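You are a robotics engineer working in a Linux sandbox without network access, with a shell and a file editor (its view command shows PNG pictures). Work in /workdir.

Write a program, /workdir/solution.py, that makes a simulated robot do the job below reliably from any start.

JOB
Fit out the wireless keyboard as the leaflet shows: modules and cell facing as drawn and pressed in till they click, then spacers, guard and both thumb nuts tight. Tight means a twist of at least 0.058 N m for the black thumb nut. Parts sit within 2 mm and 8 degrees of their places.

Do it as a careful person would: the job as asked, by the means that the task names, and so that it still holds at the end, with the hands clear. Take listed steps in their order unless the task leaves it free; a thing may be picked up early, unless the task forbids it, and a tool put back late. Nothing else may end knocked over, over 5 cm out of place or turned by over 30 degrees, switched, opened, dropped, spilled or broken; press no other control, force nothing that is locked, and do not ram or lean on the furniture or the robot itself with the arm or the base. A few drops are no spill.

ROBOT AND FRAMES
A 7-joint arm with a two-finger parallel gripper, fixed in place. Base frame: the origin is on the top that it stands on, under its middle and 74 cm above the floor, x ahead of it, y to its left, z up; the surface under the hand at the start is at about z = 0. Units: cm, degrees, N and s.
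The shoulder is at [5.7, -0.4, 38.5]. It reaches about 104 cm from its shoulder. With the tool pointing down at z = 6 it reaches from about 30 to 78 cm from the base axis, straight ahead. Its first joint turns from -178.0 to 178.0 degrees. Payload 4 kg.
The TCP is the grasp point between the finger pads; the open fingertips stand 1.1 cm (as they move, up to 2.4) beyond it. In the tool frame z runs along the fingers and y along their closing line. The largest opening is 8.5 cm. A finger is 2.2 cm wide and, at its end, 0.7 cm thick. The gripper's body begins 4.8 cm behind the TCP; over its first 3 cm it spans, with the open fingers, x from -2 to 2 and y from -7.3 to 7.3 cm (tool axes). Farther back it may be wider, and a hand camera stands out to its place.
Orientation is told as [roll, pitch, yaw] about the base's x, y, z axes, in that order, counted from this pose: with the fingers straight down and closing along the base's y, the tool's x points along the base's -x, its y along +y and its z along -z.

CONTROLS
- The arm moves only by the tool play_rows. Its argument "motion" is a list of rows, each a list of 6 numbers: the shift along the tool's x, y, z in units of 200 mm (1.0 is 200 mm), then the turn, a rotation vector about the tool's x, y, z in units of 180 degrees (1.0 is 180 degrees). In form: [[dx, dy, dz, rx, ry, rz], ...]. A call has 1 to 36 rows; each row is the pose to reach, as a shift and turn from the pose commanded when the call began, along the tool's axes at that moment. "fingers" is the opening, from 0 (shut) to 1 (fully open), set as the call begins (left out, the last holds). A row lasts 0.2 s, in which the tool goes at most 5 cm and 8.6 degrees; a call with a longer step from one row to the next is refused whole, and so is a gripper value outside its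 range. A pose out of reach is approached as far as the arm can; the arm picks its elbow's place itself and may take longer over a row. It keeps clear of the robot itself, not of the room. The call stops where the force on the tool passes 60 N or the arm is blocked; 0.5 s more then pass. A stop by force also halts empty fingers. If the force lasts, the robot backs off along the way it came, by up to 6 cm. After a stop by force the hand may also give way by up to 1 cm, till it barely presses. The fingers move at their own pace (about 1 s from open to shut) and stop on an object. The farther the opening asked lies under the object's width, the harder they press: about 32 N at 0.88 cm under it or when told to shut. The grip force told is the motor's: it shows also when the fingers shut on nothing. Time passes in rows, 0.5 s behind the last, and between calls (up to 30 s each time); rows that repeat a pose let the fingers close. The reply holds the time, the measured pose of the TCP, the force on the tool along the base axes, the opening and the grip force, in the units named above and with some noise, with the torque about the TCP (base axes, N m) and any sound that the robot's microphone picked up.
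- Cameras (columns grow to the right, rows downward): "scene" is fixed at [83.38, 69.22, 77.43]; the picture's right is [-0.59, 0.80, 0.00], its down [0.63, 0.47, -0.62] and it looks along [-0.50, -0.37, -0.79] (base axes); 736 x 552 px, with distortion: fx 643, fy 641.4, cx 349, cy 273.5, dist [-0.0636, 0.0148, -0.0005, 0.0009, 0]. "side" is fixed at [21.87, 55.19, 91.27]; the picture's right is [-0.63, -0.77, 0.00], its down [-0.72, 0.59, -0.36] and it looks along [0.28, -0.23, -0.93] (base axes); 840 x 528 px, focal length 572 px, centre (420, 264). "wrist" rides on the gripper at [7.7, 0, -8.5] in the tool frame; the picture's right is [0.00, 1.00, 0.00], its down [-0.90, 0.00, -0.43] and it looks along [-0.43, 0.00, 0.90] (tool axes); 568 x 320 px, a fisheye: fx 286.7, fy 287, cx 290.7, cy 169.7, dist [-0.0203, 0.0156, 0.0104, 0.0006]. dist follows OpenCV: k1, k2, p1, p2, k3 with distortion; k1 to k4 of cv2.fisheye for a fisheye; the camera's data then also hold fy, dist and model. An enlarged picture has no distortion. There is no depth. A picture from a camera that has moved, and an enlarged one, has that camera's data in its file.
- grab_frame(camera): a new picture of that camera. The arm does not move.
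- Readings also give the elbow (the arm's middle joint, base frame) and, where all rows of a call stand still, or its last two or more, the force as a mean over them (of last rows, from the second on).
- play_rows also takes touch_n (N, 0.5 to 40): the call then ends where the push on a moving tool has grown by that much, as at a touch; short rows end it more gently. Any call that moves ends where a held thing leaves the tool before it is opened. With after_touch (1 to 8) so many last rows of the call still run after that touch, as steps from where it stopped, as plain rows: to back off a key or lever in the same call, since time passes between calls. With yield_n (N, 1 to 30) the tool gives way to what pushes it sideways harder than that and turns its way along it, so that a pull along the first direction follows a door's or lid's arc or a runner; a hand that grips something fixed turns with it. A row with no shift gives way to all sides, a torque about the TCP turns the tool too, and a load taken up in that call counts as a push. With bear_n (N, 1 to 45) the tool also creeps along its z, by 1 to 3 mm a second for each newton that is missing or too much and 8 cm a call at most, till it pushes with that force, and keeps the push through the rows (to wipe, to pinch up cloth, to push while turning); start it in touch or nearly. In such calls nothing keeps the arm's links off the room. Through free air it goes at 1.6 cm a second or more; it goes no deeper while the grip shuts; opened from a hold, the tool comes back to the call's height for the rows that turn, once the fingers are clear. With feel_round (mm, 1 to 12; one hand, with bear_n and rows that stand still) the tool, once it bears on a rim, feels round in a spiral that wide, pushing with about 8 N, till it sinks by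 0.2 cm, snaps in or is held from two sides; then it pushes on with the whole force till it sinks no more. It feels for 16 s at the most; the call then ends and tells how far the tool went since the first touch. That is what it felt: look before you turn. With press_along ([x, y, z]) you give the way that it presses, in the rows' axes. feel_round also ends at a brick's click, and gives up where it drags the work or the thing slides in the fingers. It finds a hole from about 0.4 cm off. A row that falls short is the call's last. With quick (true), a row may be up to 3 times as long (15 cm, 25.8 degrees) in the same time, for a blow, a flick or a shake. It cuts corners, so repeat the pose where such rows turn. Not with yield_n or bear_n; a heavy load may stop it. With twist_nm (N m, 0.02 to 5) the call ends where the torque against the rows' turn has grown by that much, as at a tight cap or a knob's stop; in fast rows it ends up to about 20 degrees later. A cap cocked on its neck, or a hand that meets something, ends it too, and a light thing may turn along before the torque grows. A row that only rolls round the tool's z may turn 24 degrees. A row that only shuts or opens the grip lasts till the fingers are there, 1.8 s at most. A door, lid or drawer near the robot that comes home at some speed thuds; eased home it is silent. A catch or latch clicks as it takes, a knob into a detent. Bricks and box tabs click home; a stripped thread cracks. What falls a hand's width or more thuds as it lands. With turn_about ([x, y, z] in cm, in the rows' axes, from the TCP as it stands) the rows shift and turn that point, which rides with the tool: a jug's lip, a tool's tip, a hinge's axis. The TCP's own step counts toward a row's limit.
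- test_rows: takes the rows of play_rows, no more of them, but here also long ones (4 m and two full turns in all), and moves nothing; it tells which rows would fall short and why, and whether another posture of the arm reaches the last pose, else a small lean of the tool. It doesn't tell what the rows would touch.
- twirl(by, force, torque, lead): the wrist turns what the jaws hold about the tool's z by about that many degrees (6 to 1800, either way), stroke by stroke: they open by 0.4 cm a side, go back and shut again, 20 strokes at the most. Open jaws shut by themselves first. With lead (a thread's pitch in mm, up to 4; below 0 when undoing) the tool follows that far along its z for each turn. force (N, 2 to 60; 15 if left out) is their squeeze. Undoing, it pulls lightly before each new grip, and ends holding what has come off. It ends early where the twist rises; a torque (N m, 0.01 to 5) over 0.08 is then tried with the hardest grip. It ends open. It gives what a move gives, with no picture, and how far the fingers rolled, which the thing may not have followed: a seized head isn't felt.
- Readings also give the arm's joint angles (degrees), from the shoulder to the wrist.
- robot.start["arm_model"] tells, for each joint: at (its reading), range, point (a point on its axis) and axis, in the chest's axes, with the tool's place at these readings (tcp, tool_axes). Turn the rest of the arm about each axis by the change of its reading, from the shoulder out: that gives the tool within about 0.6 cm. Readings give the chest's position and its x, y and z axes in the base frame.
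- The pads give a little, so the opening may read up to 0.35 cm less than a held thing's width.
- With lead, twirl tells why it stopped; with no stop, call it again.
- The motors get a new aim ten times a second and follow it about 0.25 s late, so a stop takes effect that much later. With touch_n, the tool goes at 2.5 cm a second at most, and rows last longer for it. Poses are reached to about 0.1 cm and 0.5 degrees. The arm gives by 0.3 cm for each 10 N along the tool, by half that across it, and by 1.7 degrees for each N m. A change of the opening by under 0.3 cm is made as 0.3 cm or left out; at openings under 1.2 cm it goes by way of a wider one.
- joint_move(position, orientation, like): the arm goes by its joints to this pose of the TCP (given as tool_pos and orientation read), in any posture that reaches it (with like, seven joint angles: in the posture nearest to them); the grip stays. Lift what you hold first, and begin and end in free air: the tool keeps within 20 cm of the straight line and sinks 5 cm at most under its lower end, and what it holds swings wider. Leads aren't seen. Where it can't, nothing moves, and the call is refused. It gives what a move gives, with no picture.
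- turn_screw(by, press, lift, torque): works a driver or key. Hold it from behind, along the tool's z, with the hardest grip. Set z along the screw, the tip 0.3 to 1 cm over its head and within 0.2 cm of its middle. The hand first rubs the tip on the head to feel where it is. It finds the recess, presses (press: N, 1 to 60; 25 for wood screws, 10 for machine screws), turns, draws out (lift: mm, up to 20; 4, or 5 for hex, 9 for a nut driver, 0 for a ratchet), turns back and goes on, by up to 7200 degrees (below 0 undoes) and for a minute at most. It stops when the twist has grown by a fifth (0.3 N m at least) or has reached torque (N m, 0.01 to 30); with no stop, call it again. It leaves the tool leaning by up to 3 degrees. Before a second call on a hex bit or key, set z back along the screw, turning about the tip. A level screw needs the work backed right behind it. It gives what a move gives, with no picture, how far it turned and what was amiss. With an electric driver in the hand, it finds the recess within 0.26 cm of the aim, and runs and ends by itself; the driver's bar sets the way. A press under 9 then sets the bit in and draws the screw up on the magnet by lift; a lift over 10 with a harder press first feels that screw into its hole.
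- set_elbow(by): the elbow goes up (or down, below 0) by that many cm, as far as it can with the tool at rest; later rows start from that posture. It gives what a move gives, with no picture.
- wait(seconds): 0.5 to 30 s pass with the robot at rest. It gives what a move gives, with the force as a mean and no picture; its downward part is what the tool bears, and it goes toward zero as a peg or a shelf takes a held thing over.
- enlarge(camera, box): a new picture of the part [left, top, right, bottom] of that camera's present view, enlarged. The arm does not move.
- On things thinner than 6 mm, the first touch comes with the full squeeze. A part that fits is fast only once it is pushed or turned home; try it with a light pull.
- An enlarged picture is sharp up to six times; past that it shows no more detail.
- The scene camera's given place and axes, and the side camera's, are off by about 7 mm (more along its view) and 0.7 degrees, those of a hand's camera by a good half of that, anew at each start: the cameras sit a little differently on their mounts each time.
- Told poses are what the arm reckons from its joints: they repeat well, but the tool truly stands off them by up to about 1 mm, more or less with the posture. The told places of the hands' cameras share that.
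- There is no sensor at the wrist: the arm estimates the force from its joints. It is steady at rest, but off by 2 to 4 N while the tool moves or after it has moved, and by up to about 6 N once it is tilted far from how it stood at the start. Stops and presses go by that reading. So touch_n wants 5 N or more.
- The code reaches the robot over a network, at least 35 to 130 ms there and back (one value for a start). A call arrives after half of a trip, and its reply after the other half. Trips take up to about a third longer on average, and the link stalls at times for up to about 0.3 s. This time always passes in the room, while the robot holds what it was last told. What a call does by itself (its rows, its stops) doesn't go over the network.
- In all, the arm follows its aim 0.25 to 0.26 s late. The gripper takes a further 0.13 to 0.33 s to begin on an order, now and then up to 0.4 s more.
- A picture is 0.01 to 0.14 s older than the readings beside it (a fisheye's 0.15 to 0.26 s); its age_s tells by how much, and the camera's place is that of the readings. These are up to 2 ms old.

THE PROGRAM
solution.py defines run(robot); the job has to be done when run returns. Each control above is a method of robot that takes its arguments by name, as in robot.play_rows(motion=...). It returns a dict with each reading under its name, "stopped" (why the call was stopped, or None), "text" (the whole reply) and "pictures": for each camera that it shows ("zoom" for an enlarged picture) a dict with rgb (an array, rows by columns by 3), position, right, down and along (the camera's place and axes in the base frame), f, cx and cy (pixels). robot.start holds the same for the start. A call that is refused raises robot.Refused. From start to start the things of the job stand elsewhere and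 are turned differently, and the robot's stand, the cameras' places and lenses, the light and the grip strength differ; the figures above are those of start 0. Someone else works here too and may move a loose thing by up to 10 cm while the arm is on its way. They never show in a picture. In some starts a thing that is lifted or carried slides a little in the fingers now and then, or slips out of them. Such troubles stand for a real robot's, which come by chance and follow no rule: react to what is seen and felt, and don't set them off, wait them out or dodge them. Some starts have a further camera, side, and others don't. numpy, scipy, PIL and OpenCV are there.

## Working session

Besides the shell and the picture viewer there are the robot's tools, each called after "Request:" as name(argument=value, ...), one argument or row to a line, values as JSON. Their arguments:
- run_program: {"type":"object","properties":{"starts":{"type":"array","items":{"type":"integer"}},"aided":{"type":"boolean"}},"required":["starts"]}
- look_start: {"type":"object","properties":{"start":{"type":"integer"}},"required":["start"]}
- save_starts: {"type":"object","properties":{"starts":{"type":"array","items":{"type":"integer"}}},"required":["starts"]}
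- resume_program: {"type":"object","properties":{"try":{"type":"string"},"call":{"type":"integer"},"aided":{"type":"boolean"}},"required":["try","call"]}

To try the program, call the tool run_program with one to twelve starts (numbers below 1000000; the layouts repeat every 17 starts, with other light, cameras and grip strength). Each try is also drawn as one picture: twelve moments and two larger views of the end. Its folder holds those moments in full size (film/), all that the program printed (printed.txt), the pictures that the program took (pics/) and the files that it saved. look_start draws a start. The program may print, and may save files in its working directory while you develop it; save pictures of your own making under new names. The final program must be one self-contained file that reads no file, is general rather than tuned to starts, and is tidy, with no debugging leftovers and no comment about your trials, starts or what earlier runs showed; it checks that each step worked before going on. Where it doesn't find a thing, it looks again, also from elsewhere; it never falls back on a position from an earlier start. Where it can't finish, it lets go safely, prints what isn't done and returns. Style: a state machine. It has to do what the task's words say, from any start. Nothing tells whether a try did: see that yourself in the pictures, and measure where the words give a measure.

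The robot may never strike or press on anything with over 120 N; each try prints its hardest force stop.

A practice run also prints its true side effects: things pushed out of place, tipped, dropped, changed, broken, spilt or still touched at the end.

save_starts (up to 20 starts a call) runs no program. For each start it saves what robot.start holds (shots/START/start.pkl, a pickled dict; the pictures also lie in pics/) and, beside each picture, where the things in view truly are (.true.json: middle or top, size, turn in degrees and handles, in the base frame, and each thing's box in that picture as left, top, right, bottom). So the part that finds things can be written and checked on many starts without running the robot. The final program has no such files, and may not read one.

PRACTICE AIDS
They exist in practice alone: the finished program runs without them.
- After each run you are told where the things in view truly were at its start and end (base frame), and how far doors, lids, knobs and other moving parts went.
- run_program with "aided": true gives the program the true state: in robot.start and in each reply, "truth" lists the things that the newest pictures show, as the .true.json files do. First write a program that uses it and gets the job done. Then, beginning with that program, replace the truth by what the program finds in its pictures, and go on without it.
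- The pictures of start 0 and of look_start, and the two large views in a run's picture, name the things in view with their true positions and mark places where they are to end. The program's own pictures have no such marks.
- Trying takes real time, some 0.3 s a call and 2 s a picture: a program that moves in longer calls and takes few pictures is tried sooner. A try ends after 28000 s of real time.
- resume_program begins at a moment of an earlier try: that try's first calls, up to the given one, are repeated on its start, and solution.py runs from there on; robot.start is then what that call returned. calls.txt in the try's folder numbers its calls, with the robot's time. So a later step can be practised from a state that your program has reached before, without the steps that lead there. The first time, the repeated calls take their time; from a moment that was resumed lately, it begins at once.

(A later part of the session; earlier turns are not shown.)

```bash
cd /workdir && cat src/s6_job.py
```

```text
# ---------------------------------------------------------------- finding the parts

class Finder:
    """Looks for loose parts and enters them in the room."""
    AREAS = [(-22, 0), (22, 0), (0, 0), (-22, -14), (22, -14), (-32, 10), (32, 10), (0, -14), (-40, -8), (40, -8)]

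    def __init__(self, eyes, room):
        self.eyes, self.room = eyes, room

    def ground(self, spot):
        return np.median(self.room.floor(ring(0.6, 0, 9, spot[:2])[:, :2], ("board", "fixtures", "keyboard", "guard")))

    def taken(self, spot, within):
        return any(norm(T[:3, 3] - spot) < within for name, (_, T) in self.room.things.items() if name in SMALL_PARTS)

    def plausible(self, spot):
        """Whether a lost part could lie there: on the free table, and not where another one lies."""
        x, y, _ = carry(inverse(self.room.things["board"][1]), spot)
        return abs(x) < 52 and -24 < y < 30 and not self.taken(spot, 1.2) \
            and self.room.distances(spot[None], set(self.room.things) - {"stand", "leaflet"})[0] > 0

    def belief(self, fit):
        """How well a fit is borne out; not at all if it lies in another part or under the ground."""
        spot = fit.pose[:3, 3]
        return fit.credit * fit.support * (not self.taken(spot, 0.9) and spot[2] > self.ground(spot) - 0.15)

    def examine(self, step, spot, centred=False):
        """Looks closely at a spot, and again where the pictures cut the part off; tells whether it lies there."""
        shape, fits = SHAPES[step.kind], []
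        views = self.eyes.look(spot, 14, 29, 3) if step.kind == "guard" else self.eyes.look(spot, 4.2)
        if len(views) < 2:
            return False
        seeds = [point for _, point in blobs(step.kind, views, self.room, spot, 4) if norm(point - spot) < 3][:1] or [spot]
        for seed in seeds:
            fits.append(recognise(step.kind, views, seed, self.ground(seed)))
            if len(seeds) < 3 and norm(fits[-1].pose[:2, 3] - seed[:2]) > 0.6:
                seeds.append(fits[-1].pose[:3, 3])
        fit = max(fits, key=self.belief)
        note(f"examine {step.name}: credit {fit.credit:.2f} support {fit.support:.2f} tilt {angle(fit.pose[:3, 2], Z):.0f} yaw {heading(fit.pose[:3, 0]):.0f}", fit.pose[:3, 3], len(fits))  #dbg
        if self.belief(fit) < (4.5 if step.kind == "guard" else 0.12):
            return False
        corners = carry(fit.pose, shape.corners)
        if not centred and any(view.holds(view.project(corners)).mean() < 0.9 for view in views):
            return self.examine(step, fit.pose[:3, 3], True)
        sunk = (self.room.floor(corners[:, :2], ("board",)) - corners[:, 2]).max()
        self.room.things[step.name] = shape, nudged(fit.pose, Z * sunk * (0 < sunk < 0.25))
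        return True

    def search(self, steps, middle, radius, tries=4):
        """Surveys an area, then examines the likeliest spots for each part; tells whether all were found."""
        views = self.eyes.look(middle, radius, 2 * radius)
        for step in steps if views else ():
            spots = [spot for _, spot in blobs(step.kind, views, self.room, middle, radius) if self.plausible(spot)]
            any(self.examine(step, spot) for spot in spots[:tries])
        return all(step.name in self.room.things for step in steps)

    def find(self, step, last_seen):
        """Looks where the part was last seen, then round there, then all over the work place."""
        kit = self.room.things["board"][1]
        if last_seen is not None:
            spot = np.r_[last_seen[:2, 3], self.ground(last_seen[:3, 3]) + 0.7]
            if self.examine(step, spot) or self.search([step], spot, 11 + SHAPES[step.kind].radius, 3):
                return True
        areas = sorted(self.AREAS, key=lambda area: np.hypot(area[0] - 8 * step.side, area[1]))
        return any(self.search([step], carry(kit, [*area, BOARD_TOP]), 19) for area in areas)


# ---------------------------------------------------------------- the job

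# A step's seat is the part's final pose in the kit's frame. Coming down, the part first meets the keyboard at the height
# entry above its seat, and it comes to rest at the height landing, from where it has to be pressed or screwed home.
Step = collections.namedtuple("Step", "name kind seat entry landing side")
STEPS = [Step(f"{paint} module", paint, pose([x, ROW, SOCKET_TOP + 0.33]), 0.55, 0.43, -1) for paint, (x, *_) in SOCKETS.items()] \
    + [Step("cell", "cell", pose([HOLDER, ROW, DECK + 0.86]), 1.25, 0.49, -1)] \
    + [Step(f"{side} spacer", "spacer", pose([x, ROW, DECK + 1.0], turn(Z * 30)), 2.89, 0, 1) for side, x in zip(SIDES, STUDS)] \
    + [Step("guard", "guard", pose([0, ROW, DECK + 2.15]), 0.89, 0, 0)] \
    + [Step(f"{side} thumb nut", "nut", pose([x, ROW, DECK + 3.18]), 0.59, 0.42, 1) for side, x in zip(SIDES, STUDS)]
SMALL_PARTS = [step.name for step in STEPS if step.kind != "guard"]
CLICKING = (*SOCKETS, "cell")
LOOKOUTS = [pose(R=turn(Z * bearing)) @ pose([38, 0, 50], hand_axes(150)) for bearing in (30, -10, 65, -45)]
PITCH_MM, TIGHT_NM = 0.7, 0.1
MOST_SETBACKS, MOST_PICKS = 10, 14


class Job:
    """The state machine. Each state is a method that returns the next one; a Setback leads to recover."""

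    def __init__(self, robot):
        self.arm, self.room = Arm(robot), Room()
        self.pilot = Pilot(self.arm, Kinematics(robot.start), self.room)
        self.eyes = Eyes(self.arm, self.pilot, self.room)
        self.planner, self.finder = Planner(self.pilot, self.room), Finder(self.eyes, self.room)
        self.lookouts = itertools.cycle(LOOKOUTS)
        self.todo, self.kit, self.ready = list(STEPS), None, False
        self.held, self.width, self.last_seen, self.placed = None, 0, None, None
        self.setbacks, self.picks, self.shunned, self.clicks, self.presses = 0, 0, [], 0, 0

    def run(self):
        state = self.find_kit
        state = getattr(self, "first", state)  #dbg
        while state:
            keep(self, state)  #dbg
            try:
                state = state()
            except SETBACKS as setback:
                if not isinstance(setback, Setback): print("FAULT", __import__("traceback").format_exc())  #dbg
                print(f"{state.__name__}: {setback}")
                self.setbacks += 1
                state = self.recover if self.setbacks <= MOST_SETBACKS else self.finish

    @property
    def step(self):
        return self.todo[0]

    @property
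    def shape(self):
        return SHAPES[self.step.kind]

    @property
    def seat(self):
        return self.room.things["keyboard"][1] @ self.step.seat

    @property
    def shut(self):
        """The opening asked for a grip. Fingers that miss the guard would fold it up if they closed further."""
        return 4.0 if self.step.kind == "guard" else 0.0

    @property
    def enough(self):
        """The support from which on a fit of the part counts. Of a nut often no more than the rim shows."""
        return 0.34 if self.step.kind == "nut" else 0.42

    @property
    def clicked(self):
        return self.arm.clicks > self.clicks

    # -------- getting to know the place

    def find_kit(self):
        cameras = ["wrist"] * (self.setbacks > 0) + ["scene", "side"]
        self.furnish(self.eyes.find_board([camera for camera in cameras if camera in self.eyes.lenses]))
        self.room.things["leaflet"] = LEAFLET_ZONE, self.kit
        self.rise(37)
        above = self.kit @ pose([0, -4, 28], hand_axes(-90))
        self.pilot.hub = self.pilot.posture(above)
        self.pilot.travel(above, self.pilot.hub)
        return self.calibrate

    def look_elsewhere(self):
        """Takes the hand to the next lookout, high over the table."""
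        self.rise(45)
        self.pilot.travel(next(self.lookouts))
        self.arm.rest()
        return self.find_kit

    def rise(self, height):
        self.arm.play(self.arm.line(nudged(self.arm.pose, Z * max(0, height - self.arm.pose[2, 3])), 3))

    def furnish(self, kit):
        self.kit = kit
        self.room.things.update(board=(BOARD, kit), fixtures=(FIXTURES, kit), keyboard=(KEYBOARD, kit), surroundings=(SURROUNDINGS, kit))

    def calibrate(self):
        self.furnish(self.eyes.calibrate(self.kit))
        self.room.things["leaflet"] = LEAFLET, self.eyes.find_leaflet(self.kit)
        self.ready, self.setbacks = True, 0
        note("kit", self.kit[:3, 3], heading(self.kit[:3, 0]))  #dbg
        return self.survey

    def survey(self):
        self.finder.find(next(step for step in STEPS if step.kind == "guard"), self.kit @ pose([0, RAILS, 0]))
        for side in (1, -1):
            self.finder.search([step for step in STEPS if step.side == side], carry(self.kit, [22 * side, 0, BOARD_TOP]), 19)
        return self.begin_step

    def begin_step(self):
        if not self.todo:
            return self.finish
        self.setbacks, self.picks, self.shunned, self.last_seen = 0, 0, [], None
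        self.clicks, self.presses = self.arm.clicks, 0
        return self.pick if self.step.name in self.room.things else self.locate

    def locate(self):
        """Finds the part anew, and goes on with whatever it still needs."""
        name, kind = self.step.name, self.step.kind
        self.room.things.pop(name, None)
        if not self.finder.find(self.step, self.last_seen):
            self.setbacks += 3
            raise Setback(f"the {name} was not found")
        self.last_seen = self.room.things[name][1]
        aside, above, tilt = self.misfit(self.last_seen)
        if aside > 0.3 or tilt > 12 or not -0.3 < above < self.step.entry + 0.15:
            return self.pick
        self.placed = self.seat_like(self.last_seen)
        if kind == "nut":
            return self.take_nut
        if kind in CLICKING and self.presses < (2 if above < 0.3 or self.clicked else aside < 0.2):
            return self.press_home
        return self.end_step if above < 0.15 or self.clicked else self.pick

    # -------- handling a part

    def pick(self):
        name, kind = self.step.name, self.step.kind
        self.last_seen = T = self.room.things[name][1]
        self.picks, self.clicks, self.presses = self.picks + 1, self.arm.clicks, 0
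        if self.picks > MOST_PICKS:
            return self.finish
        grasp = self.planner.choose(name, kind, T, self.shunned)
        if kind == "guard" and abs(T[2, 1]) > 0.15 and (grasp is None or self.picks % 3 == 0):
            return self.shove
        if grasp is None:
            raise Setback(f"there is no room to grip the {name}")
        note(f"grasp width {grasp.width:.1f} open {grasp.opening:.1f} lean {angle((T @ grasp.grip)[:3, 2], -Z):.0f} work {grasp.work:.1f} cost {grasp.cost:.2f}")  #dbg
        self.arm.fingers(grasp.opening)
        self.pilot.travel(nudged(T @ grasp.grip, Z * HOVER), grasp.posture)
        fit = confirm(self.shape, T, self.snap(T))
        note(f"hover support {fit.support:.2f}", gap(T, fit.pose))  #dbg
        if fit.support < self.enough or norm(gap(T, fit.pose)[:3]) > 0.3:
            raise Setback(f"the {name} is not where it was")
        T = fit.pose
        self.shunned.append(T @ grasp.grip)
        self.reach_down(T @ grasp.grip, grasp)
        self.arm.fingers(self.shut)
        note("shut", self.arm.opening, self.arm.reply["grasp_force"])  #dbg
        width = max(self.arm.opening, EMPTY + 0.35) if grasp.work == ROUGH_WORK else grasp.width
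        if abs(self.arm.opening - width) > 0.3:
            self.arm.fingers(grasp.opening)
            raise Setback(f"the fingers did not close on the {name} as planned")
        del self.room.things[name]
        self.hold(inverse(self.arm.pose) @ T, width)
        self.arm.glide(nudged(self.arm.pose, Z * HOVER), 0.7)
        if not self.measure_held():
            raise Setback(f"the {name} was not made out between the fingers")
        if self.picks < 4:
            self.shunned.pop()
        return self.lay_down if grasp.work else self.bring

    def reach_down(self, T, grasp):
        """Lowers the open fingers round the part; where they must come close to the floor, they feel for it."""
        self.arm.settle(nudged(T, Z * HOVER))
        if self.arm.feel(0.15 - HOVER, 0.25) and self.arm.pose[2, 3] > T[2, 3] + 0.3:
            raise Setback("the fingers met something on the way down")
        shut, spread = (carry(T, finger_points(round(opening, 2))) for opening in (grasp.width, grasp.opening))
        spare = (shut[:, 2] - self.room.floor(shut[:, :2], ("board",))).min()
        growth = spread[:, 2].min() - shut[:, 2].min()
        if spare < 0.2 and self.arm.feel(-(spare + growth + 0.5), 0.08):
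            note(f"floor felt; spare {spare:.2f} growth {growth:.2f} change {self.arm.pose[2, 3] - T[2, 3] + growth + spare:.2f}")  #dbg
            return
        self.arm.glide(T, 0.2)
        self.arm.settle(T)

    def shove(self):
        """Pushes the leaning guard downhill by its upper edge, so that it slides off what it leans on or tips over."""
        start, q, away = self.planner.shoving(self.last_seen)
        note("shove from", carry(inverse(self.kit), start[:3, 3]), away @ self.kit[:3, :3])  #dbg
        self.arm.fingers(0)
        self.pilot.travel(nudged(start, Z * HOVER), q)
        self.arm.settle(nudged(start, Z * HOVER))
        if self.arm.feel(-HOVER, 0.25) and self.arm.pose[2, 3] > start[2, 3] + 0.3:
            raise Setback("the fingers met something on the way down")
        self.arm.play(self.arm.line(nudged(start, away * SHOVE), 0.2), touch_n=10)
        note("shoved", (self.arm.pose[:3, 3] - start[:3, 3]) @ self.kit[:3, :3], self.arm.reply["force"], self.arm.stopped)  #dbg
        self.snap(self.last_seen)  #dbg
        self.arm.glide(nudged(self.arm.pose, Z * HOVER), 0.7)
        self.arm.fingers(6)
        return self.locate

    def hold(self, held, width):
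        self.held, self.width = held, width
        self.pilot.load = np.zeros((0, 3)) if held is None else carry(held, self.shape.corners)

    def snap(self, T):
        return self.eyes.snap(T[:3, 3], 20 if self.step.kind == "guard" else self.shape.radius + 1.0)

    def feel_held(self):
        if self.arm.opening < self.width - 0.35:
            raise Setback(f"the {self.step.name} has left the fingers")

    def measure_held(self):
        """Looks where the part is between the fingers; tells whether it was made out."""
        self.arm.rest()
        self.feel_held()
        T = self.arm.pose @ self.held
        fit = follow(self.step.kind, self.snap(T), T, self.arm.pose)
        note(f"held support {fit.support:.2f}", gap(self.held, inverse(self.arm.pose) @ fit.pose))  #dbg
        if fit.support > self.enough:
            self.hold(inverse(self.arm.pose) @ fit.pose, self.width)
        return fit.support > self.enough

    def let_go(self):
        self.last_seen = self.arm.pose @ self.held
        self.arm.fingers(self.width + 0.7)
        self.hold(None, 0)
        self.arm.rest()
        self.arm.glide(nudged(self.arm.pose, Z * HOVER), 0.7)

    def lay_down(self):
        way, T, rest = self.planner.laying(self.step.name, self.step.kind, self.held, self.width)
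        self.arm.trace(way)
        sure = self.measure_held()
        lowest = min(carry(T, self.pilot.load)[:, 2].min() + 0.1, carry(T, finger_points(round(self.width, 2)))[:, 2].min() - 0.05)
        floor = T[2, 3] - lowest + carry(rest, self.shape.corners)[:, 2].min()
        if self.arm.feel(floor - self.arm.pose[2, 3], 0.2):
            note("touched", self.arm.pose[2, 3] - floor)  #dbg
            self.feel_held()
            obstacle = f"obstacle {self.step.name} {self.picks}"
            if sure and self.arm.pose[2, 3] > floor + 0.7 and obstacle not in self.room.things:
                self.room.things[obstacle] = OBSTACLE, level(rest, 0)
                raise Setback("the place to lay the part down is not free")
        self.let_go()
        self.last_seen = rest
        return self.locate

    # -------- fitting a part

    def seat_like(self, T):
        """Of the poses in which the part sits right, the one most like T."""
        return min((self.seat @ pose(R=like) for like in likes(self.step.kind, True)), key=lambda seat: norm(gap(seat, T)[3:]))

    def misfit(self, T):
        """How far the part is beside its seat and above it, and how far it is turned from it."""
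        offset = gap(self.seat_like(T), T)
        return norm(offset[:2]), offset[2], norm(offset[3:])

    def sight_keyboard(self):
        """Takes the keyboard's pose as the hand's camera sees it from here: it has play in its nest, and the arm has small errors."""
        view, before = self.eyes.snap(self.seat[:3, 3], 5), self.room.things["keyboard"][1]
        things = [(self.shape, self.arm.pose @ self.held)] + [self.room.things[step.name] for step in STEPS if step not in self.todo]
        view.masks += [(shape, T) for shape, T in things if "glass" not in shape.paints]
        guesses = [before] + sweep_level(KEYBOARD, before, [view], (0.35, 0.35), (0,), 0.05)
        fit = firmest(KEYBOARD, guesses, [view], (8, 6, 4, 3, 2), (0.15, 0.15, 0.02, 0.05, 0.05, 0.2))
        note(f"keyboard support {fit.support:.2f}", carry(fit.pose, self.step.seat[:3, 3]) - self.seat[:3, 3], gap(self.kit, fit.pose))  #dbg
        if fit.support > 0.45:
            self.room.things["keyboard"] = KEYBOARD, level(fit.pose, self.kit[2, 3])

    def over_seat(self, seat, height):
        """The hand's pose with the held part that far above its entry to the seat."""
        return nudged(seat @ inverse(self.held), Z * (self.step.entry + height))

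    def bring(self):
        """Carries the part low over the board to its seat; where the arm has to change its posture, it goes by the joints."""
        entry, seatings = self.step.entry, self.planner.seatings(self.step, self.seat, self.held, self.width)[:12]
        for self.placed in seatings:
            way = self.pilot.way(self.over_seat(self.placed, HOVER), HOVER + entry)
            if way:
                self.arm.trace(way)
                return self.line_up
        for self.placed in seatings:
            q = self.pilot.approach(self.over_seat(self.placed, -entry), HOVER + entry, self.arm.joints)
            if q is not None and self.pilot.gets_to(self.over_seat(self.placed, HOVER), q):
                return self.line_up
        return self.lay_down

    def line_up(self):
        for height in (1.0, 0.4):
            if not self.measure_held():
                raise Setback(f"the {self.step.name} was not made out between the fingers")
            if height < 1.0:
                self.sight_keyboard()
            seatings = self.planner.seatings(self.step, self.seat, self.held, self.width)
            if not seatings or norm(gap(self.arm.pose, self.over_seat(seatings[0], 0))[3:]) > 35:
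                raise Setback(f"the {self.step.name} has slid in the fingers")
            self.placed = seatings[0]
            self.arm.glide(self.over_seat(self.placed, height), height / 2)
        self.arm.settle(self.over_seat(self.placed, 0.4))
        return self.set_down

    def offset(self):
        """Where the held part is, counted from its seat."""
        return gap(self.placed, self.arm.pose @ self.held)[:3]

    def set_down(self):
        """Lowers the part till it is borne; if it has come down on a rim, it feels round for its hole."""
        name, kind, _, entry, landing, _ = self.step
        self.arm.feel(landing - 0.45 - self.offset()[2], 0.06 if kind in SOCKETS else 0.15)
        note(f"touch {self.arm.stopped is not None} landing {landing}", gap(self.placed, self.arm.pose @ self.held))  #dbg
        if kind not in CLICKING and self.offset()[2] > min(landing + 0.25, entry - 0.07):
            self.arm.bear(8, feel_round=2.5)
            note(f"felt round", self.offset(), self.arm.reply["text"][-200:])  #dbg
        if self.offset()[2] > landing + (0.12 if kind == "nut" else 0.35):
            raise Setback(f"the {name} did not go into its place")
        self.feel_held()
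        if kind == "nut":
            return self.tighten
        if kind in SOCKETS:
            self.plug_in()
            landing = np.clip(self.offset()[2] + 0.05, 0.15, landing)
        self.let_go()
        if kind not in CLICKING:
            return self.check
        if not self.clicked and not self.stands(nudged(self.placed, Z * landing), [self.snap(self.placed)]):
            raise Setback(f"the {name} does not stand on its seat")
        return self.press_home

    def plug_in(self):
        """Pushes the held module into its socket. Where it stays on the rim, it feels round for the mouth."""
        top = self.arm.pose[2, 3]
        for search in (0, 3, 4):
            if search:
                self.arm.bear(14, feel_round=search)
                note(f"felt round {search}", self.offset(), self.arm.reply["force"], self.arm.stopped)  #dbg
            for force in (16, 22, 26):
                self.arm.bear(force, yield_n=2)
                note(f"plug {force}", self.offset(), self.arm.reply["force"])  #dbg
                if self.clicked or force > 16 and self.arm.pose[2, 3] < top - 0.15:
                    return self.arm.bear(4)
                if self.offset()[2] > self.step.entry - 0.04:
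                    break
        raise Setback(f"the {self.step.name} did not find its socket")

    def above_seat(self, opening, tips):
        """Brings the fingers over the part on its seat; gives the pose with the fingertips at that point, counted from the seat."""
        self.arm.fingers(opening)
        poses = [self.seat @ pose(tips + Z * tip_depth(opening), hand_axes(azimuth)) for azimuth in (-90, 90, 0, 180)]
        for T in sorted(poses[:2], key=lambda T: norm(gap(self.arm.pose, T)[3:])) + poses[2:]:
            above = nudged(T, Z * HOVER)
            if norm(gap(self.arm.pose, above) * [1, 1, 1, 0.1, 0.1, 0.1]) < 2.5:
                self.arm.glide(above, 0.5)
            else:
                q = self.pilot.approach(T, HOVER, self.arm.joints)
                if q is None:
                    continue
                self.pilot.travel(above, q)
            self.arm.settle(above)
            return T
        raise Setback("the seat is out of reach")

    def press_home(self):
        """Presses the part that stands loose on its seat with the shut fingertips, harder and harder till it clicks."""
        name, kind, _, _, landing, _ = self.step
        over = np.array([0, -0.25 if kind in SOCKETS else 0, 5])
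        T = self.above_seat(0, over - Z * self.shape.cast(over, -Z[None])[1][0])
        self.arm.feel(-HOVER - 0.2, 0.2)
        note("top", self.arm.pose[2, 3] - T[2, 3])  #dbg
        if self.arm.pose[2, 3] > T[2, 3] + landing + 0.35:
            raise Setback("the fingers met something on the way down")
        for force in (24, 30, 36):
            if force == 24 or not self.clicked:
                self.arm.bear(force, yield_n=2)
                note(f"bear {force}", self.arm.pose[2, 3] - T[2, 3], self.arm.reply["force"])  #dbg
        self.arm.bear(4)
        note("eased", self.arm.pose[2, 3] - T[2, 3], self.arm.reply["force"])  #dbg
        self.arm.glide(nudged(self.arm.pose, Z * HOVER), 0.7)
        self.arm.fingers(4)
        self.last_seen, self.presses = self.placed, self.presses + 1
        if not self.clicked:
            raise Setback(f"the {name} did not click")
        return self.check

    def take_nut(self):
        T = self.above_seat(2.5, Z * (self.misfit(self.last_seen)[1] - 0.4))
        if self.arm.feel(-HOVER, 0.25) and self.arm.pose[2, 3] > T[2, 3] + 0.3:
            raise Setback("the fingers met something on the way down")
        return self.tighten

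    def tighten(self):
        """Turns the nut till it is tight, and once more to make sure."""
        self.last_seen, stops = self.placed, 0
        self.hold(None, 0)
        for _ in range(7):
            self.arm.call("twirl", by=120 if stops else 720, force=15, torque=TIGHT_NM, lead=PITCH_MM)
            stops = stops + 1 if "twist" in (self.arm.stopped or "") else 0
            note("twirl", self.arm.reply.get("fingers rolled"), self.arm.stopped, self.arm.pose[2, 3])  #dbg
            if stops == 2:
                self.arm.glide(nudged(self.arm.pose, Z * HOVER), 0.7)
                return self.check
        raise Setback(f"the {self.step.name} did not come tight")

    def stands(self, T, views):
        """Whether the views show the part in that pose."""
        guesses = [T] + sweep_level(self.shape, T, views, (0.15, 0.15), range(0, 60, 10) if self.step.kind == "spacer" else (0,), 0.03)
        fit = firmest(self.shape, guesses, views, (8, 6, 4, 3, 2), (0.1, 0.1, 0.05 if len(views) < 2 else 0.3, 1, 1, 5))
        offset = gap(T, fit.pose)
        note(f"stands support {fit.support:.2f}", offset)  #dbg
        return fit.support > self.enough and norm(offset[:2]) < 0.2 and abs(offset[2]) < 0.2 and angle(fit.pose[:3, 2], T[:3, 2]) < 7

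    def check(self):
        self.room.things[self.step.name] = self.shape, self.placed
        if not self.stands(self.placed, [self.snap(self.placed)]):
            views = self.eyes.look(self.placed[:3, 3], self.shape.radius + 2.5, 19 + self.shape.radius / 2)
            if not views or not self.stands(self.placed, views):
                raise Setback(f"the {self.step.name} does not look seated")
        return self.end_step

    def end_step(self):
        self.room.things[self.step.name] = self.shape, self.placed
        self.todo.pop(0)
        return self.begin_step

    # -------- when things go wrong, and the end

    def back_off(self):
        """Lifts the hand clear; it lets go of a part that has latched or does not come along."""
        if self.held is not None:
            self.arm.call("wait", seconds=1)
            self.last_seen = self.arm.pose @ self.held
            if self.arm.opening < self.shut + EMPTY or self.clicked:
                self.let_go()
            elif self.arm.opening < self.width - 0.35:
                self.width = self.arm.opening
        if self.room.clearance(carry(self.arm.pose, self.pilot.hand())) < 2.5 and self.arm.feel(HOVER, 0.3, 12) and self.held is not None:
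            self.let_go()

    def recover(self):
        if not self.ready:
            return self.look_elsewhere
        self.back_off()
        return self.locate if self.held is None else self.lay_down

    def finish(self):
        try:
            if self.ready and self.todo:
                self.back_off()
            if self.held is not None:
                self.lay_down()
            if self.pilot.hub is not None:
                self.pilot.travel(self.pilot.kinematics.forward(self.pilot.hub)[0], self.pilot.hub)
        except SETBACKS as setback:
            print(f"finish: {setback}")
            if self.held is not None:
                self.arm.feel(-self.arm.pose[2, 3], 0.4)
                self.let_go()
        print("Not done: " + ", ".join(step.name for step in self.todo) if self.todo else "The keyboard is fitted out.")


def run(robot):
    Job(robot).run()
```

```bash
cd /workdir && cat src/s4_plan.py
```

```text
# ---------------------------------------------------------------- moving about

class Room:
    """What stands where, for keeping clear of it."""

    def __init__(self):
        self.things = {"stand": (STAND, np.eye(4))}

    def distances(self, points, skip=(), within=8.0):
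        """How far each point is from the nearest thing, up to within."""
        least = np.full(len(points), within)
        for name, (shape, T) in self.things.items():
            if name not in skip:
                local = carry(inverse(T), points)
                near = ((local > shape.low - within) & (local < shape.high + within)).all(1)
                if near.any():
                    least[near] = np.minimum(least[near], shape.distance(local[near]))
        return least

    def clearance(self, points, skip=(), within=8.0):
        return min(points[:, 2].min(), self.distances(points, skip, within).min())

    def floor(self, spots, names):
        """The height of the table, or of the top of one of these things, at each spot."""
        eye = np.r_[spots.mean(0), 3000]
        rays = unit(np.c_[spots, np.zeros(len(spots))] - eye)
        depths = [shape.cast(carry(inverse(T), eye), rays @ T[:3, :3])[1] for name, (shape, T) in self.things.items() if name in names]
        return np.maximum(0, eye[2] + np.min(depths, 0) * rays[:, 2])

    def paints_met(self, eye, rays):
        paints, nearest = np.full(len(rays), "", "U8"), np.full(len(rays), np.inf)
        for shape, T in self.things.values():
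            solid, depth = shape.cast(carry(inverse(T), eye), rays @ T[:3, :3])
            paints, nearest = np.where(depth < nearest, shape.paints[solid], paints), np.minimum(depth, nearest)
        return paints

    def in_sight(self, eye, points):
        """Whether neither the leaflet nor the robot's stand hides the points."""
        rays = unit(points - eye)
        return all((shape.cast(carry(inverse(T), eye), rays @ T[:3, :3])[1] > norm(points - eye) - 1).all()
                   for name, (shape, T) in self.things.items() if name in ("leaflet", "stand"))


class Pilot:
    """Takes the hand from one free pose to another."""

    def __init__(self, arm, kinematics, room):
        self.arm, self.kinematics, self.room = arm, kinematics, room
        self.load, self.hub = np.zeros((0, 3)), None

    def hand(self):
        fingers = [skin(*spans, 1.5) for spans in finger_boxes(self.arm.opening)]
        return np.vstack([HAND_BODY, self.load] + fingers)

    def posture(self, T, near=None):
        """The best joint angles for the pose that keep the arm off the room, or None."""
        def cost(q):
            travel = 0 if near is None else 0.15 * np.abs(q - near).max()
            return abs(q[2]) + 0.5 * abs(q[4]) + 2 * max(0, 25 - abs(q[5])) + 2 * max(0, 20 - self.kinematics.slack(q)) + travel

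        for q in sorted(self.kinematics.postures(T), key=cost):
            if self.kinematics.slack(q) > 6 and self.room.clearance(self.kinematics.links(q)[1], ("stand",)) > 6:
                return q
        return None

    def approach(self, T, height, near=None):
        """Joint angles for the pose that much above T, such that the hand can go straight down to T; or None."""
        low = self.posture(T, near)
        high = None if low is None else self.kinematics.nearest(nudged(T, Z * height), low)
        return high if high is not None and np.abs(high - low).max() < 25 and self.kinematics.slack(high) > 6 else None

    def margins(self, q, hand):
        """How far the hand and the arm's links are from the room in this posture."""
        T, links = self.kinematics.links(q)
        return np.array([self.room.clearance(carry(T, hand), within=3.0), self.room.clearance(links, ("stand",))])

    def passable(self, a, b, hand, margins):
        """Whether the joints may run evenly from a to b."""
        shares = np.linspace(0, 1, int(np.abs(b - a)[:6].max() / 2 + abs(b - a)[6] / 8) + 3)[1:]
        return all((self.margins(a + (b - a) * share, hand) >= margins).all() for share in np.r_[shares[::4], shares])

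    def legs(self, a, b):
        """The stops on the even run from a to b, so close together that the tool never swings out far between them."""
        places = np.array([self.kinematics.forward(q)[0][:3, 3] for q in np.linspace(a, b, 9)])
        if places[:, 2].min() > places[[0, -1], 2].min() - 4 and norm(places - np.linspace(places[0], places[-1], 9)).max() < 18:
            return [b]
        return self.legs(a, (a + b) / 2) + self.legs((a + b) / 2, b)

    def raised(self, q, height):
        """As a list, the posture that much higher, drawn in toward the shoulder if need be."""
        T = self.kinematics.forward(q)[0]
        inward = unit((self.kinematics.shoulder - T[:3, 3]) * [1, 1, 0])
        options = (self.kinematics.nearest(nudged(T, Z * height + inward * pull), q) for pull in (0, 3, 7) if height)
        return list(itertools.islice((option for option in options if option is not None), 1))

    def routes(self, a, b):
        """Lists of postures by which to get from a to b, the plainest first."""
        yield []
        ends = [([], [])]
        for height in (4, 9, 16, 24):
            leave, arrive = self.raised(a, height), self.raised(b, height)
            ends.append((leave, arrive))
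            yield from (arrive, leave, leave + arrive)
        dice = np.random.default_rng(0)
        for k in range(200 if self.hub is not None else 0):
            middle = self.hub + dice.normal(size=7) * min(k / 3, 20)
            wrist = slice(6 if k % 2 == 0 else 4, 7)
            middle[wrist] = (a + (b - a) * dice.uniform())[wrist]
            if self.kinematics.slack(middle) > 3:
                yield ends[dice.integers(5)][0] + [middle] + ends[dice.integers(5)][1]

    def gets_to(self, T, q):
        """Goes to the pose, in the posture q, by the plainest free route; tells whether there was one that the robot took."""
        hand = self.hand()
        least = np.minimum(self.margins(self.arm.joints, hand), self.margins(q, hand))
        margins = np.minimum([2.0, 5.5], least - [0.1 + 0.25 * abs(least[0]), 0.5])
        runs = (list(zip([self.arm.joints] + route, route + [q])) for route in self.routes(self.arm.joints, q))
        for route in itertools.islice((route for route in runs if all(self.passable(a, b, hand, margins) for a, b in route)), 3):
            stops = [stop for a, b in route for stop in self.legs(a, b)][:-1]
            if all(self.arm.swing(self.kinematics.forward(stop)[0], stop) for stop in stops) and self.arm.swing(T, q):
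                return True
        return False

    def travel(self, T, q=None):
        q = self.posture(T, self.arm.joints) if q is None else q
        if q is None or not self.gets_to(T, q):
            raise Setback("there is no free way to a pose")

    def gates(self, a, b):
        """The points beside the keyboard by which to go from a to b, so that nothing is carried over the keys."""
        kit = self.room.things["keyboard"][1]
        sides = [np.sign(x) * (abs(x) > 11.5) for x in carry(inverse(kit), [a, b])[:, 0]]
        return [carry(kit, [14 * side, ROW + 1.5, 0]) for side in sides if side and sides[0] != sides[1]]

    def follows(self, path):
        """Whether the arm gets through the poses from its present posture, with its links clear of the room."""
        def clearance(q):
            return self.room.clearance(self.kinematics.links(q)[1], ("stand",))

        q, margin = self.arm.joints, min(6.0, clearance(self.arm.joints) - 0.3)
        for T in path:
            q = self.kinematics.nearest(T, q)
            if q is None or clearance(q) < margin:
                return False
        return self.arm.reaches(path[:-2:len(path) // 33 + 1] + path[-2:])

    def way(self, T, depth):
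        """Poses along which a held part can be carried to T, from where it can go down by depth; or None."""
        here, hand = self.arm.pose, self.hand()
        margin = min(1.5, 0.7 * min(self.room.clearance(carry(end, hand)) for end in (here, T)))
        tilt = turn_of(righting(T[2, :3], here[2, :3]))
        yaw = turn_of(T[:3, :3] @ turn(-tilt) @ here[:3, :3].T)[2]
        points = self.gates(here[:3, 3], T[:3, 3]) + [T[:3, 3]]
        swivel = wrap(heading(T[:3, 3] - self.kinematics.shoulder) - heading(here[:3, 3] - self.kinematics.shoulder))
        sense = np.sign(self.kinematics.forward(self.arm.joints)[2][6, 2])
        for spin in sorted((yaw, yaw - 360 * np.sign(yaw)), key=lambda spin: max(150, abs(self.arm.joints[6] + sense * (spin - swivel)))):
            tests = 0
            for lift, rise_first, slow_turn in itertools.product((0, 1.5, 4, 8, 14), (0, 1), (0, 1)):
                top = max(here[2, 3], T[2, 3]) + lift
                stops = [here[:3, 3]] + [np.r_[point[:2], top] for point in [here[:3, 3]] * rise_first + points] + [T[:3, 3]]
                shares = np.r_[np.zeros(1 + rise_first), np.linspace(1 / len(points) if slow_turn else 1, 1, len(points)), 1]
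                path = []
                for a, b, before, after in zip(stops, stops[1:], shares, shares[1:]):
                    count = int(np.ceil(max(norm(b - a) / 2, (after - before) * (abs(spin) + norm(tilt)) / 7)))
                    path += [pose(point, turn(Z * spin * share) @ here[:3, :3] @ turn(tilt * share)) for point, share in
                             zip(np.linspace(a, b, count + 1)[1:], np.linspace(before, after, count + 1)[1:])]
                if tests < 3 and all(self.room.clearance(carry(S, hand), within=2.0) > margin for S in path):
                    tests += 1
                    if self.follows(path + [T, nudged(T, -Z * depth)]):
                        return path + [T]
        return None


# ---------------------------------------------------------------- choosing grips

Pinch = collections.namedtuple("Pinch", "axes width line seats")
Grasp = collections.namedtuple("Grasp", "grip width opening posture work cost")
HOVER, SHOVE = 3.5, 7
LEAN_BACK, LEAN_FORWARD = 61, 46
POOR_GRIP, ROUGH_WORK = 2.5, 9


def pinches(kind):
    """The ways to close on a part: axes with y along the closing line, and the line on the part that the pads meet."""
    if kind in SOCKETS:
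        half_x, half_y = SHAPES[kind].solids[0].max(0)[:2]
        return [Pinch(turn(Z * 90), 2 * half_x, np.linspace(-X, X, 40) * half_y, True),
                Pinch(np.eye(3), 2 * half_y, np.linspace(-X, X, 40) * half_x, False)]
    if kind == "cell":
        return [Pinch(turn(Y * roll) @ turn(Z * 90), 1.4, np.linspace(-X, X, 40) * 2.4, True) for roll in range(0, 360, 10)] \
            + [Pinch(turn(Y * roll), 4.96, np.linspace(-X, X, 10) * 0.25, False) for roll in (0, 180)]
    if kind == "guard":
        across = {roll: turn(X * roll) @ [0, 2.7, 0] for roll in range(-30, 31, 5)}
        return [Pinch(turn(X * (roll + flip)), 2 * y + abs(z) / 9, np.linspace(-X, X, 100) * 9.7 - Z * (abs(z) + 0.08), roll == 0)
                for roll, (_, y, z) in across.items() for flip in (0, 180)]
    width, ends = (1.2, (-1.0, 1.0)) if kind == "spacer" else (1.6, (-0.28, 0.34))
    return [Pinch(turn(Z * spin), width, np.linspace(*ends, 20)[:, None] * Z, True) for spin in range(0, 180, 15)]


def layings(kind, closing):
    """The ways to lay a part down from a grip: its direction that then points up, and how much work is left."""
    if kind == "cell":
        tilts = {tilt: 1 + 3 * abs(np.sin(np.radians(tilt))) * (abs(closing[1]) < 0.9) for tilt in range(0, 360, 30)}
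        up = np.cross(closing, Y + 1e-3 * X)
    elif abs(closing[2]) > 0.8:
        tilts, up = dict.fromkeys(range(0, 360, 30), 7), X - closing * closing[0]
    else:
        tilts, up = dict(spacer={0: 1, 180: 1, 90: 4, -90: 4}, nut={0: 1, 90: 4, -90: 4, 180: 7},
                         guard={0: 1, 180: 1}).get(kind, {0: 1, 180: 6}), Z - closing * closing[2]
    if kind in SOCKETS and abs(closing[0]) > 0.7:
        # Stood on one end and leaning toward its pins, a module drops onto them.
        tilts.update({side * tilt: 1.3 + tilt / 60 for tilt in range(31, 78, 5) for side in (-1, 1)})
    return [(turn(closing * tilt) @ unit(up), work) for tilt, work in tilts.items()]


def strain(R, up):
    """The cost of the hand's lean, steep where its body or its camera nears the table; infinite beyond that."""
    share = angle(R[:, 2], -up) / (LEAN_BACK if R[:, 0] @ up > 0 else LEAN_FORWARD)
    return 0.3 * share ** 2 + 0.2 * share ** 8 if share < 1.1 else np.inf


def lowest(tips, up, width):
    """How far up the lowest corner of the open fingers lies, if their tips stand there once shut; all in the hand's axes."""
    drawn_back = min(0.1, tip_depth(width) - tip_depth(width + 0.6))
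    return (tips - Z * drawn_back) @ up - PAD_WIDTH / 2 * abs(up[0]) - (width / 2 + 0.5 + PAD_THICKNESS) * abs(up[1])


def likes(kind, any_spin=False):
    """The turns that leave a part as it was."""
    if kind == "cell":
        return [turn(Y * roll) for roll in range(360)]
    spins, flips = dict(spacer=(3 if any_spin else 60, 180), nut=(3 if any_spin else 15, 360), guard=(180, 180)).get(kind, (360, 360))
    return [turn(Z * spin) @ turn(X * flip) for spin in range(0, 360, spins) for flip in range(0, 360, flips)]


def squared(kind, T):
    """For a round part, the same pose with its x axis level."""
    if kind not in ("cell", "spacer", "nut"):
        return T
    axis = Y if kind == "cell" else Z
    across = np.cross(T[:3, :3] @ axis, Z)
    return T if norm(across) < 0.08 else pose(T[:3, 3], righting(T[:3, 0], across * (np.sign(across @ T[:3, 0]) or 1)) @ T[:3, :3])


def at_rest(kind, T, work):
    """Where a part that is let go in the pose T comes to lie, on a floor at the height 0."""
    corners = carry(T, SHAPES[kind].corners)
    pivot = corners[corners[:, 2] < corners[:, 2].min() + 0.05].mean(0)
    R = righting(T[:3, 2] * np.sign(T[2, 2])) if kind in (*SOCKETS, "guard") and work < 3 else np.eye(3)
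    T = pose(pivot - R @ pivot, R) @ T
    return nudged(T, -Z * carry(T, SHAPES[kind].corners)[:, 2].min())


class Planner:
    """Chooses how to take a part: so that it can go straight to its seat, or else be laid down better."""

    def __init__(self, pilot, room):
        self.pilot, self.room = pilot, room

    def options(self, kind, T, pinch, R, floor):
        """For one attitude R of the hand to the part: (cost, where the fingertips stand, the width, the work then left)."""
        world = T[:3, :3] @ R
        tips = box(ladder(2.61, 0.2) * SHAPES[kind].bulk, [0], ladder(1.81, 0.05))
        line = pinch.line @ pinch.axes.T @ R
        inside = np.minimum(PAD_WIDTH / 2 - np.abs(line[:, 0] - tips[:, :1]), tips[:, 2:] - line[:, 2])
        met = inside > 0.04
        bite, length = inside.max(1), met.mean(1) * norm(line[-1] - line[0])
        off_centre = norm(met @ line / np.maximum(met.sum(1), 1)[:, None])
        cost = 3 * np.exp(-np.maximum(bite, 0) / 0.08) + 0.1 / (length + 0.02) + 0.12 * off_centre + 0.04 * norm(tips) \
            + strain(world, Z) + 0.8 * abs(world[2, 1])
        cost[T[2, 3] + lowest(tips, world[2], pinch.width) < floor + 0.07] = np.inf
        found = []
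        if pinch.seats and (pinch.axes[:, 2] @ R[:, 2] < -0.999 or kind == "spacer" and R[2, 2] > 0.999):
            offsets, depths = SEATING_GRIPS[kind]
            found += [(0.3 * abs(x - offsets[0]) + 0.5 * abs(z - depths[0]) + 0.6 * norm(world[2, :2]), np.array([x, 0, z]), pinch.width, 0)
                      for x in offsets for z in depths if T[2, 3] + lowest(np.array([x, 0, z]), world[2], pinch.width) > floor + 0.07]
        for up, work in layings(kind, R[:, 1]):
            if strain(R, up) < 0.51:
                fall = np.maximum(0, (SHAPES[kind].corners @ up).min() + 0.08 - lowest(tips, up @ R, pinch.width))
                total = np.where(fall < 0.6, cost + work + 1.5 * fall + 1.3 * strain(R, up), np.inf).reshape(27, -1)
                best = total.argmin(1) + np.arange(27) * total.shape[1]
                found += [(total.flat[k], tips[k], pinch.width, work) for k in np.r_[best, best - 6] if total.flat[k] < work + 4]
        return found

    def neat_grips(self, kind, T, floor):
        """The grips that lie flat on the part's sides: the hand's axes in the part's frame, each with its options."""
        for pinch in pinches(kind):
            closing, up = pinch.axes[:, 1], T[2, :3]
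            axes = pinch.axes if pinch.seats or abs(closing @ up) > 0.2 else righting(closing, closing - up * (closing @ up)) @ pinch.axes
            for side, lean in itertools.product((0, 180), range(-90, 90, 5) if kind == "guard" else range(-180, 180, 5)):
                R = axes @ turn(Y * lean) @ hand_axes(side)
                if strain(R, up) < np.inf and abs(R[:, 1] @ up) < 0.6:
                    yield R, self.options(kind, T, pinch, R, floor)

    def rough_grips(self, kind, T, floor):
        """Grips from any side. The part may turn in the jaws, so they only serve to move it into the open."""
        level_axis = T[:3, np.abs(T[2, :2]).argmin()]
        for azimuth, pitch, roll in itertools.product(range(0, 360, 15), (0, -20, 20, 40), (0, -12, 12, -25, 25)):
            world = hand_axes(heading(level_axis) + azimuth, pitch, roll)
            R, options = T[:3, :3].T @ world, []
            dots = SHAPES[kind].dots @ R
            for x in ladder(0.8 + 0.8 * (kind == "cell"), 0.4):
                between = dots[np.abs(dots[:, 0] - x) < PAD_WIDTH / 2 - 0.05]
                low, high = between[:, 1].min(), between[:, 1].max()
                contacts = between[between[:, 1] < low + 0.03], between[between[:, 1] > high - 0.03]
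                skew = norm((contacts[0].mean(0) - contacts[1].mean(0))[::2]) / (high - low)
                cost = ROUGH_WORK + 0.6 * skew + 0.4 * abs(x) + strain(world, Z) + 0.8 * abs(world[2, 1])
                deepest = max(np.percentile(contact[:, 2], 25) for contact in contacts)
                options += [(cost + 3 * np.exp(-bite / 0.12), np.array([x, (low + high) / 2, deepest + bite]), high - low, ROUGH_WORK)
                            for bite in (0.6, 0.4, 0.28, 0.2, 0.14, 0.08) if 0.6 < high - low < FULL_OPENING - 1.2]
            yield R, [option for option in options if T[2, 3] + lowest(option[1], world[2], option[2]) > floor + 0.07]

    def cheapest(self, name, kind, T, grips, shunned=(), margin=0.08):
        """The cheapest of the grips that the room and the arm allow; those like the shunned ones cost more."""
        true, T, found = T, squared(kind, T), []
        for k, (R, options) in enumerate(grips(kind, T, self.room.floor(T[None, :2, 3], ("board",))[0])):
            world = T[:3, :3] @ R
            penalty = sum(0.6 for old in shunned if norm(turn_of(world @ old[:3, :3].T)) < 20)
            penalty += norm(turn_of(world @ self.pilot.arm.pose[:3, :3].T)) / 4000
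            found += [(cost + penalty, k, R, *rest) for cost, *rest in options]
        best, postures = None, {}
        for cost, k, R, tips, width, work in sorted(found, key=lambda option: option[0]):
            if best and cost >= best.cost:
                break
            if postures.get(k, True) is None:
                continue
            hand = T @ pose(R @ (tips - Z * tip_depth(width)), R)
            body = self.room.clearance(carry(hand, HAND_BODY), (name,), 2.0)
            if body < -1.0:
                postures[k] = None
            for play, extra in ((1.1, 0), (0.6, 0.15)) * int(body > 0.9):
                fingers = carry(hand, finger_points(round(width + play, 1)))
                free = self.room.distances(fingers, (name, "board"), 0.6).min()
                total = cost + extra + 1.2 * (0.6 - free) ** 2
                if (not best or total < best.cost) and free > margin and self.room.clearance(fingers, (name,), 0.6) > min(margin, 0.04) \
                        and self.room.clearance(fingers + Z * HOVER / 2, (name,), 0.6) > margin \
                        and all(SHAPES[kind].distance(carry(inverse(true), fingers + Z * rise)).min() > 0 for rise in (0, 0.5, 1, 2)):
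                    if k not in postures:
                        postures[k] = self.pilot.approach(hand, HOVER, self.pilot.arm.joints)
                    if postures[k] is not None:
                        best = Grasp(inverse(true) @ hand, width, width + play, postures[k], work, total)
        return best

    def choose(self, name, kind, T, shunned):
        """A neat grasp if there is a sound one; else a rough one, or one for which the fingers have to squeeze by."""
        grasps = []
        for margin, grips in itertools.product((0.08, -0.1), [self.neat_grips] + [self.rough_grips] * (kind != "guard")):
            grasp = self.cheapest(name, kind, T, grips, shunned, margin)
            if grasp and grasp.cost - grasp.work < POOR_GRIP:
                return grasp
            grasps += [grasp] if grasp else []
        return min(grasps, key=lambda grasp: grasp.cost - grasp.work, default=None)

    def shoving(self, T):
        """The hand's pose behind the upper edge of the guard that leans at T, its posture above that, and the way downhill."""
        uphill = T[:3, 1] * np.sign(T[2, 1])
        away, hand = -unit(uphill * [1, 1, 0]), np.vstack([HAND_BODY, finger_points(0.0)])
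        for bite, along, side in itertools.product((0.9, 0.6, 0.35), sorted(ladder(5, 0.25), key=abs), (0, 180)):
            tips = T[:3, 3] + 2.7 * uphill + along * T[:3, 0] - away * (PAD_WIDTH / 2 + 0.5) - Z * bite
            start = pose(tips + Z * tip_depth(0), hand_axes(heading(away) + side))
            if all(self.room.clearance(carry(start, hand) + away * run, ("guard",), 1.0) > 0.15 for run in range(SHOVE + 1)):
                q = self.pilot.approach(start, HOVER, self.pilot.arm.joints)
                if q is not None:
                    return start, q, away
        raise Setback("there is no room to push the guard")

    def seatings(self, step, seat, held, width):
        """The held part's poses on its seat that leave room for the hand to set it down, the handiest first."""
        name, kind, ways = step.name, step.kind, []
        for like in likes(kind) if kind != "nut" or norm(held[:2, 3]) < 0.15 else ():
            T = seat @ pose(R=like) @ inverse(held)
            lean = angle(T[:3, 2], -Z)
            if lean < (4 if kind == "nut" else 8):
                ways.append((lean + norm(gap(self.pilot.arm.pose, T)[3:]) / 200, T))
        fingers = finger_points(round(width + 0.7, 2))
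        return [T @ held for _, T in sorted(ways, key=lambda way: way[0]) if self.room.clearance(carry(T, HAND_BODY), (name,), 2.0) > 0.9
                and self.room.clearance(carry(T, fingers) + Z * step.landing, (name,), 0.6) > 0]

    def free_spots(self, name, need):
        """Places on the board with that much room round them, near the hand and within easy reach."""
        local = box(np.arange(-27, 27.1, 0.5), np.arange(-8, 9.1, 0.5), [BOARD_TOP + 0.5])
        spots = carry(self.room.things["board"][1], local)
        free = np.minimum(self.room.distances(spots, ("board", name), 5.0), (BOARD.high[:2] - np.abs(local[:, :2])).min(1))
        out = norm((spots - self.pilot.kinematics.shoulder)[:, :2])
        merit = np.minimum(free, need) - 0.02 * norm(spots - self.pilot.arm.pose[:3, 3]) - 0.2 * np.maximum(0, np.abs(out - 49) - 16)
        spots, merit = spots[free > 0.5 * need], merit[free > 0.5 * need]
        return spots[distinct(spots[:, None] / 13, merit, 50)] - Z * 0.5

    def berths(self, name, kind, rest, room):
        """The frames to which the pose rest may be moved: on the rails for the guard, else on free places of the board."""
        board, centred = self.room.things["board"][1], pose(-rest[:3, 3] * [1, 1, 0])
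        if kind == "guard":
            return [[board @ pose([0, RAILS, RAIL_TOP], turn(Z * (azimuth - heading(rest[:3, 0])))) @ centred for azimuth in (0, 180)]]
        return [[pose(spot, turn(Z * azimuth)) @ centred for azimuth in range(0, 360, 30)]
                for spot in self.free_spots(name, SHAPES[kind].radius + room)]

    def settings(self, name, kind, held, width):
        """The ways to set the held part on a free place: the work then left, the hand's pose, and where the part comes to lie."""
        hand, corners, fingers = self.pilot.arm.pose, carry(held, SHAPES[kind].corners), finger_points(round(width + 0.7, 2))
        ways = []
        for up, work in [(held[:3, :3] @ up, work) for up, work in layings(kind, held[1, :3])] + [(hand[2, :3], ROUGH_WORK - 1)]:
            fall = max(0.05, (corners @ up).min() + 0.08 - (fingers @ up).min())
            cost = work + 1.5 * fall + 0.5 * strain(np.eye(3), up)
            if cost < np.inf and fall < 0.9:
                ways.append((cost, work, pose(Z * (fall - (corners @ up).min()), righting(up))))
        for _, work, tilted in sorted(ways, key=lambda way: way[0]):
            rest = at_rest(kind, tilted @ held, work)
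            for frames in self.berths(name, kind, rest, 1.0 if work == 1 else 2.0):
                for frame in sorted(frames, key=lambda frame: norm(gap(hand, frame @ tilted)[3:])):
                    T = frame @ tilted
                    if self.room.clearance(carry(T, HAND_BODY), (name,), 2.0) > 0.9 and self.room.distances(
                            carry(T, np.vstack([fingers, corners])), ("board", name), 1.0).min() > (0.05 if kind == "guard" else 0.5):
                        if self.pilot.posture(T) is not None:
                            yield work, T, frame @ rest

    def laying(self, name, kind, held, width):
        """A setting after which the part is easily taken again: the way to above it, the hand's pose, and the part's."""
        settings = self.settings(name, kind, held, width)
        for _ in range(8):
            rated = []
            for work, T, rest in itertools.islice(settings, 12):
                after = self.cheapest(name, kind, rest, self.neat_grips)
                rated.append((after.cost if after else 20, T, rest))
                if rated[-1][0] < 0.4:
                    break
            for cost, T, rest in sorted(rated, key=lambda entry: entry[0])[:4]:
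                way = cost < (0.8 if work < 3 else work) and self.pilot.way(nudged(T, Z * HOVER), HOVER)
                if way:
                    note(f"lay work {work:.1f} then {cost:.2f} lean {angle(T[:3, 2], -Z):.0f}", carry(inverse(self.room.things["board"][1]), rest[:3, 3]), len(rated))  #dbg
                    return way, T, rest
        for _, T, rest in itertools.islice(self.settings(name, kind, held, width), 0, 400, 5):
            way = self.pilot.way(nudged(T, Z * HOVER), HOVER)
            if way:
                return way, T, rest
        raise Setback("there is no free place to lay the part down")
```

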